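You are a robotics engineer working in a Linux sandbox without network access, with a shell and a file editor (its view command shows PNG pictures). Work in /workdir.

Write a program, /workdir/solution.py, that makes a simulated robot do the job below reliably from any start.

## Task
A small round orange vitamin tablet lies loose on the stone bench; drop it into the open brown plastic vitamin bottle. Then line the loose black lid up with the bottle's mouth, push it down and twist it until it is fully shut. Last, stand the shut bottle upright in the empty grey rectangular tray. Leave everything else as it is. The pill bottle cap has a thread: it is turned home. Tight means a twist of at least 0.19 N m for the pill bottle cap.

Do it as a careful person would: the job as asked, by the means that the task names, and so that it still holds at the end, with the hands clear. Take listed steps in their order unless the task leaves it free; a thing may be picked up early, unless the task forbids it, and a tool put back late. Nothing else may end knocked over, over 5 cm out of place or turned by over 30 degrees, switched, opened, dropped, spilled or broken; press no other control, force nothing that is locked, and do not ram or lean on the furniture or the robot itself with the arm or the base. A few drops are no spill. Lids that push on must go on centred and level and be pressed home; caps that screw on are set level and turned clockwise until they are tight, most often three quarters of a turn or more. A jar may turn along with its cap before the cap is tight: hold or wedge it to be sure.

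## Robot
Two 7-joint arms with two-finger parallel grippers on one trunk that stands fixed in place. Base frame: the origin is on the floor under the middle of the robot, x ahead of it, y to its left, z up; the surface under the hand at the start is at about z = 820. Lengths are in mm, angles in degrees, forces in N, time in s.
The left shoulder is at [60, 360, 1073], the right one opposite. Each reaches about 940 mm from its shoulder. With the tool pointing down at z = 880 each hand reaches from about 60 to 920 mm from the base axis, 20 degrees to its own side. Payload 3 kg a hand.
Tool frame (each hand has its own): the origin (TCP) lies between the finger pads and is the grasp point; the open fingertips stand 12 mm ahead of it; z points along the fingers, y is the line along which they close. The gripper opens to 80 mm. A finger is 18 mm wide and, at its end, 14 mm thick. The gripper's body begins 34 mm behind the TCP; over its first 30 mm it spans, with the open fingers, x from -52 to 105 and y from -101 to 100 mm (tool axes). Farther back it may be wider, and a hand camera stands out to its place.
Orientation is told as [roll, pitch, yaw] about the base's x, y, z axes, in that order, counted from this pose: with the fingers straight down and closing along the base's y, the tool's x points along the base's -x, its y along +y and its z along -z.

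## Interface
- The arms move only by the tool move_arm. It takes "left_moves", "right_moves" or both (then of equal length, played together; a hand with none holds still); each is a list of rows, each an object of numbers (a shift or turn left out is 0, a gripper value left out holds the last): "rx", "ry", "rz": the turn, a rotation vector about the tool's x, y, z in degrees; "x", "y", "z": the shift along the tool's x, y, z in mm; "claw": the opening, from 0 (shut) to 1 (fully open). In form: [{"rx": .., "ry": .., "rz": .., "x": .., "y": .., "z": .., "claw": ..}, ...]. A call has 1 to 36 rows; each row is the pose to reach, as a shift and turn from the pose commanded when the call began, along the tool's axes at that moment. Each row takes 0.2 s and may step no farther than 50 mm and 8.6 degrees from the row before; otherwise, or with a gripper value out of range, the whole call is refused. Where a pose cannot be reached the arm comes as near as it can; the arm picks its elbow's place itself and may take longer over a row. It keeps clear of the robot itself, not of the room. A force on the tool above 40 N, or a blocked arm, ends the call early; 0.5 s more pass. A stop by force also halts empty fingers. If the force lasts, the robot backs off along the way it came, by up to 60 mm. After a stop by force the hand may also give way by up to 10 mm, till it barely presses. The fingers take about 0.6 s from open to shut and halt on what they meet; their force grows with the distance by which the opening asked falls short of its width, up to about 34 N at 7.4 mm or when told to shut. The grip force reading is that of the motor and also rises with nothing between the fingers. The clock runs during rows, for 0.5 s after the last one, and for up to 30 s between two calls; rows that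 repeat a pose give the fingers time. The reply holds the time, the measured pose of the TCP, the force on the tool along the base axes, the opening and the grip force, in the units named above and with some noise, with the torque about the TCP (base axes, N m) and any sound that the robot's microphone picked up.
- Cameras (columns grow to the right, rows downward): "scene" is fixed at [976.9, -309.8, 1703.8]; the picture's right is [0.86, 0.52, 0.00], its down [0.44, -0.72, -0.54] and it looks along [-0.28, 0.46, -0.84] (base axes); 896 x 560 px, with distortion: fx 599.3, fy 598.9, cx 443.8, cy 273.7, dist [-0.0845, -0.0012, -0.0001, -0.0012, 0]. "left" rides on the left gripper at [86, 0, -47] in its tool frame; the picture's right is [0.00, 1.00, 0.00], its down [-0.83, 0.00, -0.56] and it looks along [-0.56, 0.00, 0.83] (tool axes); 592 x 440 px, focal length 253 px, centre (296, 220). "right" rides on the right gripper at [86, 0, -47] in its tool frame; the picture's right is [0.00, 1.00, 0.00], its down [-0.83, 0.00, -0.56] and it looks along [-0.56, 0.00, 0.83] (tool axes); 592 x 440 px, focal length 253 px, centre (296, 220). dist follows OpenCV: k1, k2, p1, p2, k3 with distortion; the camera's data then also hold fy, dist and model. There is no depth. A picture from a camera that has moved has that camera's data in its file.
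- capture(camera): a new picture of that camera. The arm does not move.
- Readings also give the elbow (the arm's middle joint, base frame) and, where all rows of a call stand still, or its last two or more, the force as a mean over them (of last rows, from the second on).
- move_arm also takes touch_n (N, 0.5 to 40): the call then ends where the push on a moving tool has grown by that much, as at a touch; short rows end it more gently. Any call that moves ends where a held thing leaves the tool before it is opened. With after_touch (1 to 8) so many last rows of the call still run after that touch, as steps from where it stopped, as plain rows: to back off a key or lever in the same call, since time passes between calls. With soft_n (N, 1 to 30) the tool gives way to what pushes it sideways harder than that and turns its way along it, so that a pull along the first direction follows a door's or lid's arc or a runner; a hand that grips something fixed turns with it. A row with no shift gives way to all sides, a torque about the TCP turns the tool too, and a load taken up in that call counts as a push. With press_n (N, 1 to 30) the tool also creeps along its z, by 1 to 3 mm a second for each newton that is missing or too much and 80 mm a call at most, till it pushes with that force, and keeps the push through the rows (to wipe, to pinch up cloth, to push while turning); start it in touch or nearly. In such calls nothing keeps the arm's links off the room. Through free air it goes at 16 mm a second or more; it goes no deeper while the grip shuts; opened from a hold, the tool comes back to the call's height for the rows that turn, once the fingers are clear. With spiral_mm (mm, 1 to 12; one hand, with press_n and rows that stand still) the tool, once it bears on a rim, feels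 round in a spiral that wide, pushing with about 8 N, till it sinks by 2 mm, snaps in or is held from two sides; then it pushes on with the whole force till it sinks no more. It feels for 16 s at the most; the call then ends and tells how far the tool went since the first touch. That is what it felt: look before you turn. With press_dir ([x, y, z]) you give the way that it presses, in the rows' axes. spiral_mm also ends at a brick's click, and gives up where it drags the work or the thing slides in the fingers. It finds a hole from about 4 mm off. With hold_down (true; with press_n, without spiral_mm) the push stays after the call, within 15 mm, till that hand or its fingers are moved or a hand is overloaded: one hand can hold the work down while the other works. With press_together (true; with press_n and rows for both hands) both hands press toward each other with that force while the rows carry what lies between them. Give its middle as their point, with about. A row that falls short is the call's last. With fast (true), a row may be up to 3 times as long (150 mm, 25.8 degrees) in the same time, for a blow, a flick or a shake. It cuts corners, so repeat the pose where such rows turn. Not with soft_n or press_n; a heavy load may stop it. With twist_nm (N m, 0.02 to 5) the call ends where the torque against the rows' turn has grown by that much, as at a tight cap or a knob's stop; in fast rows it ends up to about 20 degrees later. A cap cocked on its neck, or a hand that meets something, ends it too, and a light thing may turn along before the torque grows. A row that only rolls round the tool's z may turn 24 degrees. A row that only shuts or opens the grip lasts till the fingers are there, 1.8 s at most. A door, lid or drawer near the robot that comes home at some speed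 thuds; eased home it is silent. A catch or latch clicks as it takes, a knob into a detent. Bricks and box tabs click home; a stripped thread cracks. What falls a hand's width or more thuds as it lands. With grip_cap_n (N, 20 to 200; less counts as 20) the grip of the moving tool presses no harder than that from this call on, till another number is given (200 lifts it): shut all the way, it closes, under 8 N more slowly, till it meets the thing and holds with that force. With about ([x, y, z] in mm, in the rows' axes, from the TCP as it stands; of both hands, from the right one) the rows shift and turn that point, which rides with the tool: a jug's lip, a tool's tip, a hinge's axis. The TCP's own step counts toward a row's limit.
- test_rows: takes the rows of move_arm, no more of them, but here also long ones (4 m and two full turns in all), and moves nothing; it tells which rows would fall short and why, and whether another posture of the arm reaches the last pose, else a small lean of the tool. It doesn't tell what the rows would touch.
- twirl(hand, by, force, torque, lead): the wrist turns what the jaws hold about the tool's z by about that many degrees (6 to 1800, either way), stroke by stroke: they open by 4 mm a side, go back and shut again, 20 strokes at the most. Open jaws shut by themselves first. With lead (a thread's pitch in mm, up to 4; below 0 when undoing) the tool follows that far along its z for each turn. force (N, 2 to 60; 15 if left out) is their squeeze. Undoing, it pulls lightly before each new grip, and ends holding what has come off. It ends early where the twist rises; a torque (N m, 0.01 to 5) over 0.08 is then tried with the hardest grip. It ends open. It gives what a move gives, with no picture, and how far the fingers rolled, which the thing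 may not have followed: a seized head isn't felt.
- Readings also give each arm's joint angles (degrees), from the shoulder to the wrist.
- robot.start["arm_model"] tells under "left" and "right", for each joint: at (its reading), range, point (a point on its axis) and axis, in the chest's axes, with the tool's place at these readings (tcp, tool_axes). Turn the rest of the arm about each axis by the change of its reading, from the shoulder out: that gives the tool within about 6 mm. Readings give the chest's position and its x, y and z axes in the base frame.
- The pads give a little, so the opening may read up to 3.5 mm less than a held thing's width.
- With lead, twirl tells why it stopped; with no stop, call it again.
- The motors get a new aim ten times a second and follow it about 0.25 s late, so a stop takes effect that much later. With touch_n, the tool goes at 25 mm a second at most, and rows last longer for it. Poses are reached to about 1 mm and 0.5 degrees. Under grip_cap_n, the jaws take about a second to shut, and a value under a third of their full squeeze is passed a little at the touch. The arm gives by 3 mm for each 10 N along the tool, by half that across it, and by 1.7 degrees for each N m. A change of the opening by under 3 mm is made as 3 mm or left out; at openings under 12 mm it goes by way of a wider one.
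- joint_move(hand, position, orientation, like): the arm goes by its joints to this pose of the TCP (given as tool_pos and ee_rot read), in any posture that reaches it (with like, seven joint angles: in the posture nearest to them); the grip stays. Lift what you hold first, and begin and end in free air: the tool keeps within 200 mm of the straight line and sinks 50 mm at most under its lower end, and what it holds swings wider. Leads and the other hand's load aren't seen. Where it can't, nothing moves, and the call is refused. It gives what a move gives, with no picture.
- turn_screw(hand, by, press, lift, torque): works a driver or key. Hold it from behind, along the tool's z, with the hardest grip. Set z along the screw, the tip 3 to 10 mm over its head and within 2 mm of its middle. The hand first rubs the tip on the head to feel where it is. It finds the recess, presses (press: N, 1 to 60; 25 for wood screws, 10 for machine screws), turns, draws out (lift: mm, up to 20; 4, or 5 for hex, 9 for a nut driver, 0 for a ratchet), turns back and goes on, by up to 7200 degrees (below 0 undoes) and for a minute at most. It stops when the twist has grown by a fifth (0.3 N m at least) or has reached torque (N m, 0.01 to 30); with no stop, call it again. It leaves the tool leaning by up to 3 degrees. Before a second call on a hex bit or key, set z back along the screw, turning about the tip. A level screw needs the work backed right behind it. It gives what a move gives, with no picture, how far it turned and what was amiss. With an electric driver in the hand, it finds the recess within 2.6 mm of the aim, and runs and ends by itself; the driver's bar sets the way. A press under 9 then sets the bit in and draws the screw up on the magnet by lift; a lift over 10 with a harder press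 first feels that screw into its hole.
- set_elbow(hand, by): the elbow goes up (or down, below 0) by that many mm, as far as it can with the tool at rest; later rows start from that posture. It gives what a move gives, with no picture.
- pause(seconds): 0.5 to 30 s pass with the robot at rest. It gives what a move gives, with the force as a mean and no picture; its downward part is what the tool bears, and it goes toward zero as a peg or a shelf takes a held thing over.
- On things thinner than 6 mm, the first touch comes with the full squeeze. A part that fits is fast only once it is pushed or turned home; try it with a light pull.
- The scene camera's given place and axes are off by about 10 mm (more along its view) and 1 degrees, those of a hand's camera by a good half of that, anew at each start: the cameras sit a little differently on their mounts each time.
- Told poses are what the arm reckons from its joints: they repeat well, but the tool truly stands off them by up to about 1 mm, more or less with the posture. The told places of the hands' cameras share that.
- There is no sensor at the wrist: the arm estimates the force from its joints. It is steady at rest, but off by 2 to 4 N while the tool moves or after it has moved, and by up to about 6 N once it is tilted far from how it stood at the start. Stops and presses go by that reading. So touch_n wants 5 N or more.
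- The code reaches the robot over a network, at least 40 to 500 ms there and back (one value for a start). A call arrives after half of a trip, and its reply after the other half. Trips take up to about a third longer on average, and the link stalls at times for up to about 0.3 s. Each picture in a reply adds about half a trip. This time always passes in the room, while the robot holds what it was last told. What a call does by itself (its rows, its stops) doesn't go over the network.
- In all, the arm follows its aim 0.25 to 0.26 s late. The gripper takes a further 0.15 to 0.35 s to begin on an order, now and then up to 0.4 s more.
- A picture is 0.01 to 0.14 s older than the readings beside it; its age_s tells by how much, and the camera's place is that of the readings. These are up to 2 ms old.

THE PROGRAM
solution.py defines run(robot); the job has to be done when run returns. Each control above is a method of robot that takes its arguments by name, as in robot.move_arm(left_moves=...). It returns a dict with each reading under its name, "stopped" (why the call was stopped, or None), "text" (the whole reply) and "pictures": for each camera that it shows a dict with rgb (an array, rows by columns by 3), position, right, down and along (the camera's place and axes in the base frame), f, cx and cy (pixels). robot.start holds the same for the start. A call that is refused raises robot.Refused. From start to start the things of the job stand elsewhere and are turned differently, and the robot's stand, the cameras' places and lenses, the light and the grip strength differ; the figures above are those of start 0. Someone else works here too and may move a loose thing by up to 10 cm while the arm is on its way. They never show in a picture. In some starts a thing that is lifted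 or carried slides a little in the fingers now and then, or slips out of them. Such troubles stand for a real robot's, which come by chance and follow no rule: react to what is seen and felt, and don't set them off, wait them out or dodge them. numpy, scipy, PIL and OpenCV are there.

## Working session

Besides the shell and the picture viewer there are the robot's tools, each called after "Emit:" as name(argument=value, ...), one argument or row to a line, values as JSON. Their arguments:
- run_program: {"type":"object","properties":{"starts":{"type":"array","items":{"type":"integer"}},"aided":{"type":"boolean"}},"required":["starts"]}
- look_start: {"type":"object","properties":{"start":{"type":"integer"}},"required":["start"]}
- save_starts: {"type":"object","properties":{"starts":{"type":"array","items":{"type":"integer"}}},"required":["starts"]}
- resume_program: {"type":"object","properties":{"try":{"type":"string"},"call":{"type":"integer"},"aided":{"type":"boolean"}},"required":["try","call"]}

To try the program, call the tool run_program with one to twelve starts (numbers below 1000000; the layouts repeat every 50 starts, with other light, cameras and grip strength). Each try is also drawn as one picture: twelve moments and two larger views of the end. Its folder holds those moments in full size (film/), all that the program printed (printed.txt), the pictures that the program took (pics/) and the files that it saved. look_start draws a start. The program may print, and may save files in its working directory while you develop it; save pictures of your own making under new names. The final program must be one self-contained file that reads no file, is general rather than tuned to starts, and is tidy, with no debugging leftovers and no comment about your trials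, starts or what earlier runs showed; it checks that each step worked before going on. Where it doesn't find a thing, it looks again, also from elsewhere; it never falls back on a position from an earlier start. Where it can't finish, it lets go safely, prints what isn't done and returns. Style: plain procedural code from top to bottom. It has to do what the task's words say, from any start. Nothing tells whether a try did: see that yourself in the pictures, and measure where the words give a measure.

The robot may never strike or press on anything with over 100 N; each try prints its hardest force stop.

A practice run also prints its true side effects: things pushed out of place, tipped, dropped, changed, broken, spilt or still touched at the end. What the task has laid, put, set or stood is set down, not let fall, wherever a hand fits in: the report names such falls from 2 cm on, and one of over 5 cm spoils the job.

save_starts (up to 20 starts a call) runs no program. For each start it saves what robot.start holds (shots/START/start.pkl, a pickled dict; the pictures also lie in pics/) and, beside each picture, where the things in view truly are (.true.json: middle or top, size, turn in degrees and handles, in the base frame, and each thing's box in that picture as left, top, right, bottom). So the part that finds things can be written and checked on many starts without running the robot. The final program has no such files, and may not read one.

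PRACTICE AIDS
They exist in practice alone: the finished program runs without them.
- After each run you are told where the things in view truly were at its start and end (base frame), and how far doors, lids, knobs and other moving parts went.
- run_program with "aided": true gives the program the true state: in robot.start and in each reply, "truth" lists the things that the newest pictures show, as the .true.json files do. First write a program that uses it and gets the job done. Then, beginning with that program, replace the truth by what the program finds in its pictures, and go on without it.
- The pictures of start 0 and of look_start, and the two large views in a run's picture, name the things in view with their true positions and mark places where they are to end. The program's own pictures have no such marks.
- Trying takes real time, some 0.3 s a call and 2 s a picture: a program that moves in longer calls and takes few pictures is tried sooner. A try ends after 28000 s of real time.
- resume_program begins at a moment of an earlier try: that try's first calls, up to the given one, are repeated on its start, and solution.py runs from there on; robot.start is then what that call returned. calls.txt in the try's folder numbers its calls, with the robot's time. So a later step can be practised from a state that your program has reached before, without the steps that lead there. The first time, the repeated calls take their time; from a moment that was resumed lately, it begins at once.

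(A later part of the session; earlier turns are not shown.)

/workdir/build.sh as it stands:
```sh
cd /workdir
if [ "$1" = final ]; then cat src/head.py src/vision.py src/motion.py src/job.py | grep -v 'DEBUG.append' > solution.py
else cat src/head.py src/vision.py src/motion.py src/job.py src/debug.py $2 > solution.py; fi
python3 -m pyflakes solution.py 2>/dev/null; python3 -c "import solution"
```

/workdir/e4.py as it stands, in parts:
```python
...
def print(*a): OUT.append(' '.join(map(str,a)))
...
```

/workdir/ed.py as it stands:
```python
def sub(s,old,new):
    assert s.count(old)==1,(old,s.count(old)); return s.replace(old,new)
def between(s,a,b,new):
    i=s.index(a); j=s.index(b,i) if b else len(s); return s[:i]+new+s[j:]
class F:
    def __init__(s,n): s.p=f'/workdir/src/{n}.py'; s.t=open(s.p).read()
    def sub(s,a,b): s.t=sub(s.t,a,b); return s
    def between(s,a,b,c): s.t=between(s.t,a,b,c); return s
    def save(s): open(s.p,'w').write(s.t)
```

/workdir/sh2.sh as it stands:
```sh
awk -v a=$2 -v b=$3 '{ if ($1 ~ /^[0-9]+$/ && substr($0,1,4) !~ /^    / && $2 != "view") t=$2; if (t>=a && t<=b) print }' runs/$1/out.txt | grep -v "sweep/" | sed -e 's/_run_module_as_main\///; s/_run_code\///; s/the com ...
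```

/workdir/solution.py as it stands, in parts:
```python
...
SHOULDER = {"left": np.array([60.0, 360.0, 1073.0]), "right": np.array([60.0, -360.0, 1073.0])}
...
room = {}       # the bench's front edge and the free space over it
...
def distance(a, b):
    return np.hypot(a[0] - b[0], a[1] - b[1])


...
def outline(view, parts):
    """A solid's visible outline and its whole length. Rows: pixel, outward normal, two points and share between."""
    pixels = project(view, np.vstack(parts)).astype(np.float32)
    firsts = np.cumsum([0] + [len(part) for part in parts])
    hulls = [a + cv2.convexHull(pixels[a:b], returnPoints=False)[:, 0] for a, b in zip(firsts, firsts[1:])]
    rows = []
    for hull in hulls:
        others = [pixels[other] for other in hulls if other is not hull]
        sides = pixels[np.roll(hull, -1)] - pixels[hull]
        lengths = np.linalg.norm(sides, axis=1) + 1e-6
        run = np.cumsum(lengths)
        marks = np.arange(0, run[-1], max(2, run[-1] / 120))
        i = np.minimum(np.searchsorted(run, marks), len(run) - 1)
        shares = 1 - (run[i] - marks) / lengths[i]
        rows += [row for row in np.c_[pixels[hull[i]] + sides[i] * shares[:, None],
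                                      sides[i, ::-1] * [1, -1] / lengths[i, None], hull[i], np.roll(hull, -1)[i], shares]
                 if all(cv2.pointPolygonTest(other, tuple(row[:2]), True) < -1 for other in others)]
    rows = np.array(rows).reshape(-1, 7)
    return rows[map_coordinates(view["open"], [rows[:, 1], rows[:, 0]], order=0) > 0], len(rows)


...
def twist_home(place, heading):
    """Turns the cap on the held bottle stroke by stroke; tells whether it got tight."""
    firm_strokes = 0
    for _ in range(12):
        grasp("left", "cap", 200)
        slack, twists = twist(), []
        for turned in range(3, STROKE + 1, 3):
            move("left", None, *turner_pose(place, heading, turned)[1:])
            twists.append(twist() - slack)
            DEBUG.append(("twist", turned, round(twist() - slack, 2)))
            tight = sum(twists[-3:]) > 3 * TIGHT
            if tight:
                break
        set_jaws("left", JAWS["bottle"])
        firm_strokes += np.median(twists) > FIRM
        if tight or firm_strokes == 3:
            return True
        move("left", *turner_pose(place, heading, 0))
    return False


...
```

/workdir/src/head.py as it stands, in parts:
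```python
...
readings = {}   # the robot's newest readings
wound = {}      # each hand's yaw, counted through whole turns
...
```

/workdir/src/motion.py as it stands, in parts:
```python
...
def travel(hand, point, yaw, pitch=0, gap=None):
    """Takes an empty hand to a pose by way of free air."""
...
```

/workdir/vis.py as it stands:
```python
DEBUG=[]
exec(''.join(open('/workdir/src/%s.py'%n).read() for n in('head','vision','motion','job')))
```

```bash
cd /workdir && sh sh2.sh 044_start133 110 200 200 | head -60; cat src/debug.py; cat turned.py
```

```text
 73 view 21 right
 75 view 22 right
 77 view 23 right
 79 view 24 right
 81 view 25 right
        find tray in 10 -> [644. 436. 126.]
            bottle [ 679.8 -110.7] 0.68 0.48 6 [ 678. -110.]
            bottle [ 679.8 -110.7] 0.68 0.48 6 [ 680. -112.]
        find bottle in 10 -> [ 679.8 -110.7]
            cap [679.7  79. ] 1.0 0.85 6 [680.  78.]
        find cap in 10 -> [679.7  79. ]
            tablet [662.3 -69.6] 0.45 0.29 1 [660. -74.]
            tablet [688.8 -64.3] 0.5 0.41 1 [686. -66.]
        find tablet in 10 -> None
 84 view 26 left
 86 view 27 left
 88 view 28 left
 90 view 29 left
 93 view 30 right
 95 view 31 right
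 97 view 32 right
 99 view 33 right
            tablet [665.2 -78. ] 0.38 0.37 1 [664. -80.]
            tablet [ 685.6 -166.3] 0.48 0.25 1 [ 688. -170.]
        find tablet in 8 -> None
102 view 34 left
104 view 35 left
106 view 36 left
108 view 37 left
110 view 38 left
113 view 39 right
115 view 40 right
117 view 41 right
119 view 42 right
121 view 43 right
            tablet [687.  -45.7] 0.47 0.33 1 [686. -48.]
            tablet [702.4 -15.9] 0.41 0.16 1 [706. -22.]
            tablet [ 710.  -189.9] 0.44 0.31 1 [ 710. -188.]
            tablet [899.1 359.9] 0.46 0.23 1 [898. 358.]
        find tablet in 10 -> None
>>> The tablet slipped over the bottle's mouth and is nowhere on the bench: taking it to be inside.
122  189.8 home_in/park/travel r [479.8, -380.6, 1120.2] [ 0. -0.] w80.0 g0.0 q[-17 -25  13 136   6  68  -8] 
123  192.7 put_cap_on/home_in/travel l [680.2, 79.0, 1000.6] [-24.   0.] w53.9 g0.0 q[  5  29  24  92 -12  62   7] 
124  193.9 put_cap_on/home_in/travel l [680.3, 79.0, 928.5] [-24.   0.] w53.9 g0.0 q[  6  34  22  95 -14  54   9] 
125 view 44 left
            cap [680.1  79.4] 1.0 1.0 1 [680.  79.]
            cap [680.1  79.4] 1.0 1.0 1 [680.  80.]
        find cap in 1 -> [680.1  79.4]
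126  195.3 put_cap_on/home_in/travel l [680.8, 79.4, 873.8] [-24.   0.] w53.9 g0.0 q[  6  39  22  96 -18  49  10] 
127 view 45 left
            cap [680.4  79.6] 0.99 1.0 1 [680.  79.]
            cap [680.4  79.6] 0.99 1.0 1 [672.  84.]
        find cap in 1 -> [680.4  79.6]
128 view 46 left
129  197.9 put_cap_on/close_on l [679.7, 79.9, 837.9] [-24.   0.] w53.9 g0.0 q[  7  42  20  96 -19  46  11] 
130  199.7 close_on/grasp/set_jaws l [679.7, 80.0, 838.1] [-24.   0.] w36.6 g17.4 q[  7  42  20  96 -19  46  11] 

import pickle, builtins, traceback, time as _time
OUT=[]; VIEWS=[]
class _D(list):
    def append(self,x):
        if x[0] in('hold','seat','twist'): OUT.append('        '+' '.join(map(str,x)))
        elif x[0]!='tray' and x[2]>.35: OUT.append('            '+' '.join(map(str,x)))
DEBUG=_D()
np.set_printoptions(precision=1,suppress=True)
def print(*a):
    OUT.append('>>> '+' '.join(map(str,a))); builtins.print(round(readings.get('time',0)),*a)
_play,_make,_run,_find=play,make_view,run,find
NCALL=[0]
def play(hand,rows,**o):
    s=_play(hand,rows,**o); r=readings; NCALL[0]+=1
    fs=[f.name for f in traceback.extract_stack()[:-1] if f.name not in('run','move','<module>')][-3:]
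    ex=[l for l in r['text'].split('\n') if not l.startswith(('left_','right_','time','chest','left joints','right joints','left joint','right joint'))]
    OUT.append(f"{NCALL[0]:3d} {r['time']:6.1f} {'/'.join(fs)} {hand[0]} {r[hand+'_tool_pos']} {np.round(attitude(hand))} F{r[hand+'_wrist_force']} w{r[hand+'_width']} g{r[hand+'_gripper_force']} q{np.round(r[hand+'_joint angles']).astype(int)} {ex or ''}")
    if ex and any(w in ' '.join(ex) for w in('thud','crack','left the')): builtins.print(round(r['time']),ex)
    return s
def make_view(picture,hand,pose,gap):
    NCALL[0]+=1; OUT.append(f'{NCALL[0]:3d} view {len(VIEWS)} {hand}')
    VIEWS.append(dict(pic=picture,hand=hand,pose=pose,gap=gap,done=set(done),known=dict(known),held=pickle.loads(pickle.dumps(held)),tag=[f.name for f in traceback.extract_stack()[:-1]][-4:]))
    return _make(picture,hand,pose,gap)
def find(name,views,*a):
    p=_find(name,views,*a); OUT.append(f'        find {name} in {len(views)} -> {p}'); return p
def run(r):
    try: _run(r)
    except Exception: builtins.print(traceback.format_exc()); OUT.append(traceback.format_exc())
    finally:
        open('out.txt','w').write('\n'.join(OUT)+'\n'); pickle.dump(dict(views=VIEWS,mount=mount,room=room),open('log.pkl','wb'))
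"""usage: turned.py run bottle0 bottle1 cap1 [cap0] ...: how far the cap was turned on the bottle"""
import sys,re,pickle,numpy as np
for a in sys.argv[1:]:
    run,b0,b1,c1,*c0=a.split(','); b0,b1,c1=map(float,(b0,b1,c1)); c0=float(c0[0]) if c0 else 90
    txt=open(f'runs/{run}/out.txt').read().split('\n')
    rel=c0-b0; y1=None; name=None
    yaw=lambda l: float(re.search(r'\] \[ *(-?[\d.]+)',l).group(1))
    for l in txt:
        if l.startswith('        find ') and ' in 1 ' in l: name=l.split()[1]
        if 'pick/grasp/set_jaws' in l or 'close_on/grasp/set_jaws' in l: y1=yaw(l); nm=name
        if ('set_down/set_jaws' in l or 'set_down/let_go/set_jaws' in l) and y1 is not None: rel+=(yaw(l)-y1)*{'cap':1,'bottle':-1}.get(nm,0); y1=None
        if 'put_cap_on/set_jaws' in l or 'screw_on/set_jaws' in l: rel+=yaw(l)-y1; break
    print(run,'turned',round((rel-(c1-b1))%360),'twists',' '.join(l.split()[2] for l in txt if l.strip().startswith('twist')))
```

```bash
cd /workdir && python3 -c "
from PIL import Image
ims=[Image.open(f'runs/044_start133/film/{n}.png') for n in ('00_0s','04_92s','05_112s','07_172s')]
print(ims[0].size)
W,H=ims[0].size
out=Image.new('RGB',(1600,400))
for i,(im,(cx,cy)) in enumerate(zip(ims,[(124,90),(124,110),(124,110),(124,110)])):
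    cx=int(cx*W/320); cy=int(cy*H/200)
    out.paste(im.crop((cx-30,cy-30,cx+30,cy+30)).resize((400,400),Image.LANCZOS),(400*i,0))
out.save('v/a.png')
"; cat crop.py
```

```text
(640, 400)
"""usage: crop.py out run:view[:x,y,z] ...  -> montage of crops (around point, or whole)"""
import sys,pickle
from vis import *
import vis
out=[]
for a in sys.argv[2:]:
    p=a.split(':'); L=pickle.load(open(f'runs/{p[0]}/log.pkl','rb')); mount.update(L['mount'])
    v=L['views'][int(p[1])]; img=v['pic']['rgb']
    if len(p)>2:
        view=make_view(v['pic'],v['hand'],v['pose'],v['gap']); pt=np.array([float(t) for t in p[2].split(',')])
        c=project(view,pt[:3]); r=int(253*(pt[3] if len(pt)>3 else 40)/np.linalg.norm(pt[:3]-view['place']))+2
        img=cv2.resize(cv2.getRectSubPix(img,(2*r,2*r),tuple(map(float,c))),(300,300),interpolation=cv2.INTER_CUBIC)
        img=(255*(img/255.)**0.55).astype(np.uint8)
    else: img=cv2.resize(img,(404,300))
    img=img.copy(); cv2.putText(img,p[0][-7:]+':'+p[1],(3,14),0,0.45,(255,255,0),1); out.append(img)
rows=[];cur=[]
for im in out:
    if sum(c.shape[1] for c in cur)+im.shape[1]>1220: rows.append(cur);cur=[]
    cur.append(im)
rows.append(cur)
M=np.vstack([np.pad(np.hstack(r),((0,0),(0,1220-sum(c.shape[1] for c in r)),(0,0))) for r in rows])
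cv2.imwrite(sys.argv[1],M[...,::-1])
```

View /workdir/v/a.png

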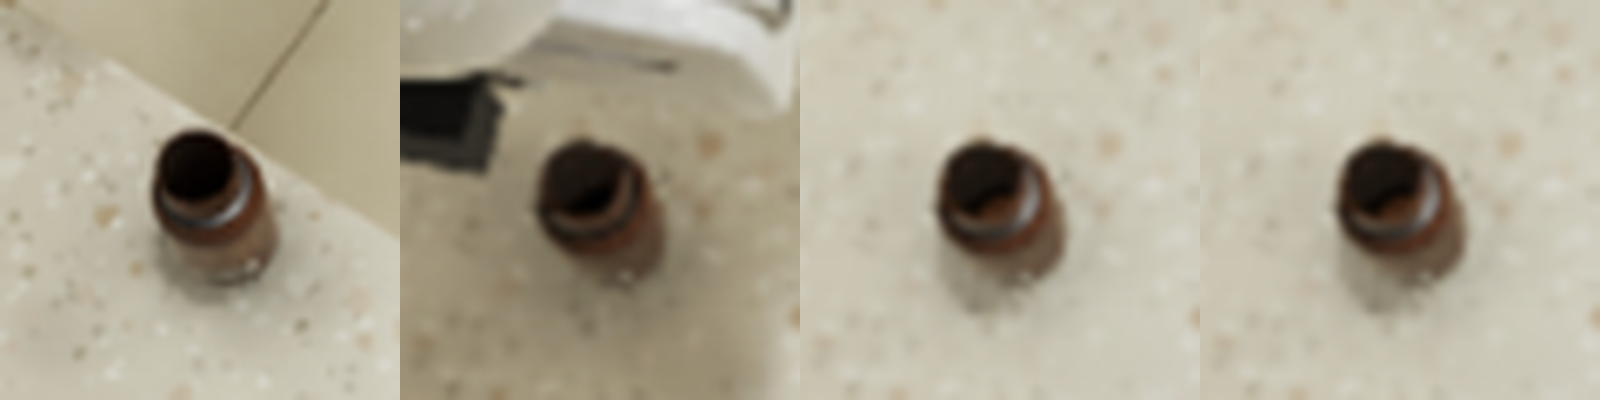

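```bash
cd /workdir && sed -n 118,126p runs/044_start133/calls.txt | cut -c1-140; cat > /tmp/peek.py <<'EOF'


def run(r):
    global robot
    robot = r
    readings.update(robot.start)
    readings.update(robot.pause(seconds=0.5))
    wound.update(left=0.0, right=0.0)
    travel("left", np.array([680 + 86, -110.5, 960.0]), 0, 0, 80)
    out = robot.capture(camera="left")
    print(out["pictures"]["left"]["position"])
    for t in out.get("truth", []):
        if "tablet" in str(t) or "pill" in str(t):
            print(t)
EOF
cat src/head.py src/vision.py src/motion.py src/job.py /tmp/peek.py | grep -v DEBUG.append > solution.py; python3 -c "import solution"
```

```text
118 182.9 s move_arm
119 183.0 s capture
120 186.2 s move_arm
121 186.3 s capture
122 189.8 s move_arm
123 192.7 s move_arm
124 193.9 s move_arm
125 194.0 s capture
126 195.3 s move_arm
```

Emit:
resume_program(
  try="044_start133",
  call=122,
  aided=true,
)

```text
start 133: the program crashed; ended at 196 s after 3 calls; force stops 0; side effects: none; picture: runs/045_start133/film.png
truly, at the start (base frame, mm): chewable tablet middle [759.0, -338.0, 823.0], turned -39.0 degrees; pill bottle middle [588.0, -170.0, 860.0], turned -50.0 degrees; unit2 drawer3 in tray top [646.0, 436.0, 824.0], turned 37.0 degrees; drawer tray middle [646.0, 436.0, 837.0], turned 37.0 degrees; pill bottle cap middle [680.0, 80.0, 828.0], turned 90.0 degrees; ring middle [888.0, 359.0, 828.0], turned 90.0 degrees; bangle middle [912.0, 302.0, 831.0], turned 90.0 degrees; trinket dish middle [910.0, 330.0, 829.0], turned 94.0 degrees; wax spatula middle [910.0, 190.0, 821.0], turned 93.0 degrees
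truly, at the end (base frame, mm): pill bottle middle [680.0, -110.0, 860.0], turned -66.0 degrees; unit2 drawer3 in tray top [646.0, 436.0, 824.0], turned 37.0 degrees; pill bottle cap middle [680.0, 80.0, 828.0], turned 90.0 degrees; face cloth middle [938.0, -178.0, 823.0], its own corners [[1044.0, -274.0, 823.0], [1036.0, -77.0, 823.0], [837.0, -84.0, 823.0], [846.0, -282.0, 823.0]], 100% lying open; wax pot middle [910.0, 100.0, 856.0], turned -90.0 degrees; hand care drawer middle [749.0, 40.0, 664.0], slid to 0.0 (shut 0.0, open 390.0); serum bottle dropper middle [910.0, -360.0, 893.0], turned -100.0 degrees; serum bottle middle [910.0, -360.0, 852.0], turned -100.0 degrees; wax spatula middle [910.0, 190.0, 821.0], turned 93.0 degrees; wax heat dial middle [1067.0, 80.0, 860.0], turned to 0.0 degrees (shut 0.0, open 160.0); steamer switch middle [1106.0, -160.0, 865.0], turned to -10.0 degrees (shut -10.0, open 10.0)
truly, parts that move: cosmetics fridge door turns from 0 (shut) to 110 (open) degrees: 0 at the start, 0 to 0 on the way, 0 at the end; face care drawer slides from 0 (shut) to 390 (open) mm: 0 at the start, 0 to 0 on the way, 0 at the end; steamer switch turns from -10 (shut) to 10 (open) degrees: -10 at the start, -10 to -10 on the way, -10 at the end; ultrasonic start button slides from 0 (shut) to 3 (open) mm: -0 at the start, -0 to -0 on the way, -0 at the end; lipstick drawer slides from 0 (shut) to 390 (open) mm: 0 at the start, 0 to 0 on the way, 0 at the end; hand care drawer slides from 0 (shut) to 390 (open) mm: 0 at the start, 0 to 0 on the way, 0 at the end; wax heat dial turns from 0 (shut) to 160 (open) degrees: 0 at the start, 0 to 0 on the way, 0 at the end; steamer lid turns from 0 (shut) to 105 (open) degrees: -0 at the start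, -0 to -0 on the way, -0 at the end
Traceback (most recent call last):
  File "solution.py", line 1393, in run
    travel("left", np.array([680 + 86, -110.5, 960.0]), 0, 0, 80)
    ~~~~~~^^^^^^^^^^^^^^^^^^^^^^^^^^^^^^^^^^^^^^^^^^^^^^^^^^^^^^^
  File "solution.py", line 589, in travel
    move(hand, point, yaw, pitch, gap)
    ~~~~^^^^^^^^^^^^^^^^^^^^^^^^^^^^^^
  File "solution.py", line 569, in move
    raise Setback(f"the {hand} hand fell short of where it was sent")
<run_path>.Setback: the left hand fell short of where it was sent
```

```bash
cd /workdir && cat > /tmp/peek.py <<'EOF'


def run(r):
    global robot
    robot = r
    readings.update(robot.start)
    readings.update(robot.pause(seconds=0.5))
    wound.update(left=0.0, right=0.0)
    for z in (1000.0, 930.0):
        travel("right", np.array([680 + 86, -110.5, z]), 0, 0, 80)
        out = robot.capture(camera="right")
        print(out["pictures"]["right"]["position"])
        for t in out.get("truth", []):
            if "tablet" in str(t) or "pill" in str(t):
                print(t)
EOF
cat src/head.py src/vision.py src/motion.py src/job.py /tmp/peek.py | grep -v DEBUG.append > solution.py; python3 -c "import solution"
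```

```text
(no output)
```

Emit:
resume_program(
  try="044_start133",
  call=122,
  aided=true,
)

```text
start 133: the program ran to its end; ended at 196 s after 5 calls; force stops 0; side effects: none; picture: runs/046_start133/film.png
truly, at the start (base frame, mm): chewable tablet middle [759.0, -338.0, 823.0], turned -39.0 degrees; pill bottle middle [588.0, -170.0, 860.0], turned -50.0 degrees; unit2 drawer3 in tray top [646.0, 436.0, 824.0], turned 37.0 degrees; drawer tray middle [646.0, 436.0, 837.0], turned 37.0 degrees; pill bottle cap middle [680.0, 80.0, 828.0], turned 90.0 degrees; ring middle [888.0, 359.0, 828.0], turned 90.0 degrees; bangle middle [912.0, 302.0, 831.0], turned 90.0 degrees; trinket dish middle [910.0, 330.0, 829.0], turned 94.0 degrees; wax spatula middle [910.0, 190.0, 821.0], turned 93.0 degrees
truly, at the end (base frame, mm): chewable tablet middle [678.0, -115.0, 827.0], turned -23.0 degrees; pill bottle middle [680.0, -110.0, 860.0], turned -66.0 degrees; unit2 drawer3 in tray top [646.0, 436.0, 824.0], turned 37.0 degrees; face cloth middle [938.0, -178.0, 823.0], its own corners [[1044.0, -274.0, 823.0], [1036.0, -77.0, 823.0], [837.0, -84.0, 823.0], [846.0, -282.0, 823.0]], 100% lying open; pill bottle cap middle [680.0, 80.0, 828.0], turned 90.0 degrees; wax pot middle [910.0, 100.0, 856.0], turned -90.0 degrees; serum bottle dropper middle [910.0, -360.0, 893.0], turned -100.0 degrees; serum bottle middle [910.0, -360.0, 852.0], turned -100.0 degrees; hand care drawer middle [749.0, 40.0, 664.0], slid to 0.0 (shut 0.0, open 390.0); drawer tray middle [646.0, 436.0, 837.0], turned 37.0 degrees; steamer switch middle [1106.0, -160.0, 865.0], turned to -10.0 degrees (shut -10.0, open 10.0); wax spatula middle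 [910.0, 190.0, 821.0], turned 93.0 degrees; wax heat dial middle [1067.0, 80.0, 860.0], turned to 0.0 degrees (shut 0.0, open 160.0); steamer lid middle [1167.0, -160.0, 949.0], turned to -0.0 degrees (shut 0.0, open 105.0); facial steamer middle [1170.0, -179.0, 944.0], turned -90.0 degrees; wax warmer middle [1166.0, 80.0, 870.0], turned -90.0 degrees
truly, parts that move: steamer switch turns from -10 (shut) to 10 (open) degrees: -10 at the start, -10 to -10 on the way, -10 at the end; hand care drawer slides from 0 (shut) to 390 (open) mm: 0 at the start, 0 to 0 on the way, 0 at the end; wax heat dial turns from 0 (shut) to 160 (open) degrees: 0 at the start, 0 to 0 on the way, 0 at the end; steamer lid turns from 0 (shut) to 105 (open) degrees: -0 at the start, -0 to -0 on the way, -0 at the end; wax warmer lid turns from 0 (shut) to 105 (open) degrees: -0 at the start, -0 to -0 on the way, -0 at the end
[ 680.3 -110.5 1047.7]
{'name': 'chewable tablet', 'centre': [678.0, -115.0, 827.0], 'size': [18.0, 18.0, 6.0], 'yaw': -23.0, 'tilt': 0, 'foot_top_z': [824.0, 830.0]}
{'name': 'pill bottle', 'centre': [680.0, -110.0, 860.0], 'size': [44.0, 44.0, 80.0], 'yaw': -66.0, 'tilt': 0, 'foot_top_z': [820.0, 900.0]}
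{'name': 'pill bottle cap', 'centre': [680.0, 80.0, 828.0], 'size': [37.0, 37.0, 16.0], 'yaw': 90.0, 'tilt': 0, 'foot_top_z': [820.0, 836.0]}
[ 679.8 -110.1  976.6]
{'name': 'chewable tablet', 'centre': [678.0, -115.0, 827.0], 'size': [18.0, 18.0, 6.0], 'yaw': -23.0, 'tilt': 0, 'foot_top_z': [824.0, 830.0]}
{'name': 'pill bottle', 'centre': [680.0, -110.0, 860.0], 'size': [44.0, 44.0, 80.0], 'yaw': -66.0, 'tilt': 0, 'foot_top_z': [820.0, 900.0]}
{'name': 'pill bottle cap', 'centre': [680.0, 80.0, 828.0], 'size': [37.0, 37.0, 16.0], 'yaw': 90.0, 'tilt': 0, 'foot_top_z': [820.0, 836.0]}
```

```bash
cd /workdir && sh build.sh final; ls runs/046_start133/pics; python3 -c "
from PIL import Image
import glob,numpy as np
fs=sorted(glob.glob('runs/046_start133/pics/*right.png'))[-2:]
out=Image.new('RGB',(1600,400))
for i,f in enumerate(fs):
    im=Image.open(f).convert('RGB'); c=im.crop((296-50,0,296+50,100)).resize((400,400),Image.LANCZOS)
    out.paste(c,(800*i,0)); out.paste(Image.fromarray((255*(np.array(c)/255.)**0.45).astype('uint8')),(800*i+400,0))
out.save('v/a.png')
"
```

```text
153_right.json
153_right.png
155_right.json
155_right.png
```

View /workdir/v/a.png

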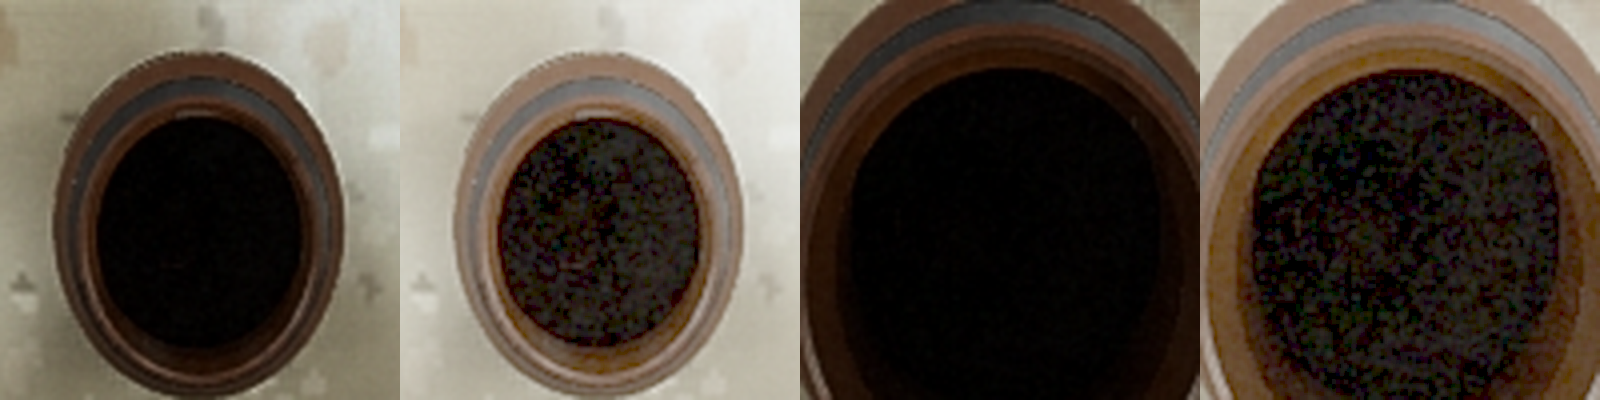

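```bash
cd /workdir && awk 'length>120 {print FILENAME": "FNR": "length": "$0}' solution.py; python3 -m pyflakes solution.py; grep -n -i -E "debug|trial|earlier|start [0-9]|open\(|pickle|truth" solution.py; wc -l solution.py; python3 - <<'EOF'
import ast,re
src=open('/workdir/solution.py').read(); t=ast.parse(src)
for n in t.body:
    names=[n.name] if isinstance(n,(ast.FunctionDef,ast.ClassDef)) else [x.id for x in getattr(n,'targets',[]) if isinstance(x,ast.Name)]
    for nm in names:
        if len(re.findall(r'\b'+nm+r'\b',src))<2: print('unused',nm)
EOF
grep -n "#" solution.py | grep -v -- "-----"
```

```text
solution.py: 276: 121:                                       sides[i, ::-1] * [1, -1] / lengths[i, None], hull[i], np.roll(hull, -1)[i], shares]
solution.py: 1296: 121:     return min(spots, key=lambda spot: max(distance(spot, SHOULDER["left"]), 760) + max(room["front"] + 40 - spot[0], 0))
1384 solution.py
19:# The part of the bench that is mapped from above.
23:# Round things are stacks of convex parts, each a list of (height, radius).
36:# Camera poses of the left hand, mirrored for the right: x, y, z, yaw, pitch.
43:CRUISE = BENCH + 180    # an empty hand passes over everything at this height
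46:GRIPPED = {"tablet": (14, 20.5), "cap": (33, 39.5), "bottle": (39.5, 43.7)}  # the openings of a proper grip
47:GENTLE = 20             # N, the grip for carrying
49:STROKE = 36             # how far the cap is turned in one hold while it is tightened
50:TIGHT = 0.55            # N m as read; the wrists' own friction adds up to 0.25 to the cap's twist
51:FIRM = 0.3              # N m through whole strokes: a weak grip slips round the shut cap
52:TIPPING = 85            # how far the hand swings to right a fallen thing; the rest it settles itself
56:readings = {}   # the robot's newest readings
57:wound = {}      # each hand's yaw, counted through whole turns
58:mount = {}      # each hand camera's mount error: shift and turn in its own axes
59:room = {}       # the bench's front edge and the free space over it
60:known = {}      # where the loose things of the job were last seen
61:held = {}       # for each hand that holds something: what, and where it was taken from
62:lost = {}       # where the hand was when a thing slipped out of it
63:tried = []      # the hands and yaws tried since the last grip that took
64:twisted = []    # the places and headings at which tightening the cap has been tried
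65:done = set()    # the steps that are finished
444:        needs = 0 if guess is near and is_leaning(near) else least_colour  # seen end on, the cap hides the body
483:            # Where the tray was before, the hidden part of its rim does not count against it.
721:    # Should it slip, a bottle held by its cap has to drop clear of the fingertips, or they sweep it over.
python3.13: No module named pyflakes
```

```bash
cd /workdir && python3 - <<'EOF'
from ed import *
F('vision').sub('''        rows += [row for row in np.c_[pixels[hull[i]] + sides[i] * shares[:, None],
                                      sides[i, ::-1] * [1, -1] / lengths[i, None], hull[i], np.roll(hull, -1)[i], shares]
''','''        normals = sides[i, ::-1] * [1, -1] / lengths[i, None]
        rows += [row for row in np.c_[pixels[hull[i]] + sides[i] * shares[:, None], normals,
                                      hull[i], np.roll(hull, -1)[i], shares]
''').save()
F('job').sub('''    return min(spots, key=lambda spot: max(distance(spot, SHOULDER["left"]), 760) + max(room["front"] + 40 - spot[0], 0))
''','''    return min(spots, key=lambda spot: max(distance(spot, SHOULDER["left"]), 760)
               + max(room["front"] + 40 - spot[0], 0))
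''').sub('''        if tight or firm_strokes == 3:
            return True
''','''        if tight or firm_strokes == 3:
            print(f"The cap is tight: the twist reads {np.mean(twists[-3:]):.2f} N m.")
            return True
''').save()
EOF
sh build.sh final; awk 'length>120' solution.py; python3 - <<'EOF'
import dis,builtins,types,solution
def walk(c):
    for i in dis.get_instructions(c):
        if i.opname=='LOAD_GLOBAL' and not hasattr(solution,i.argval) and not hasattr(builtins,i.argval): print('undefined',i.argval,c.co_name)
    for k in c.co_consts:
        if isinstance(k,types.CodeType): walk(k)
walk(compile(open('solution.py').read(),'s','exec'))
print('ok')
EOF
cp -r src src_bak7; md5sum solution.py
```

```text
ok
ebf9530b2eeddd9bbd947c6051e04069  solution.py
```

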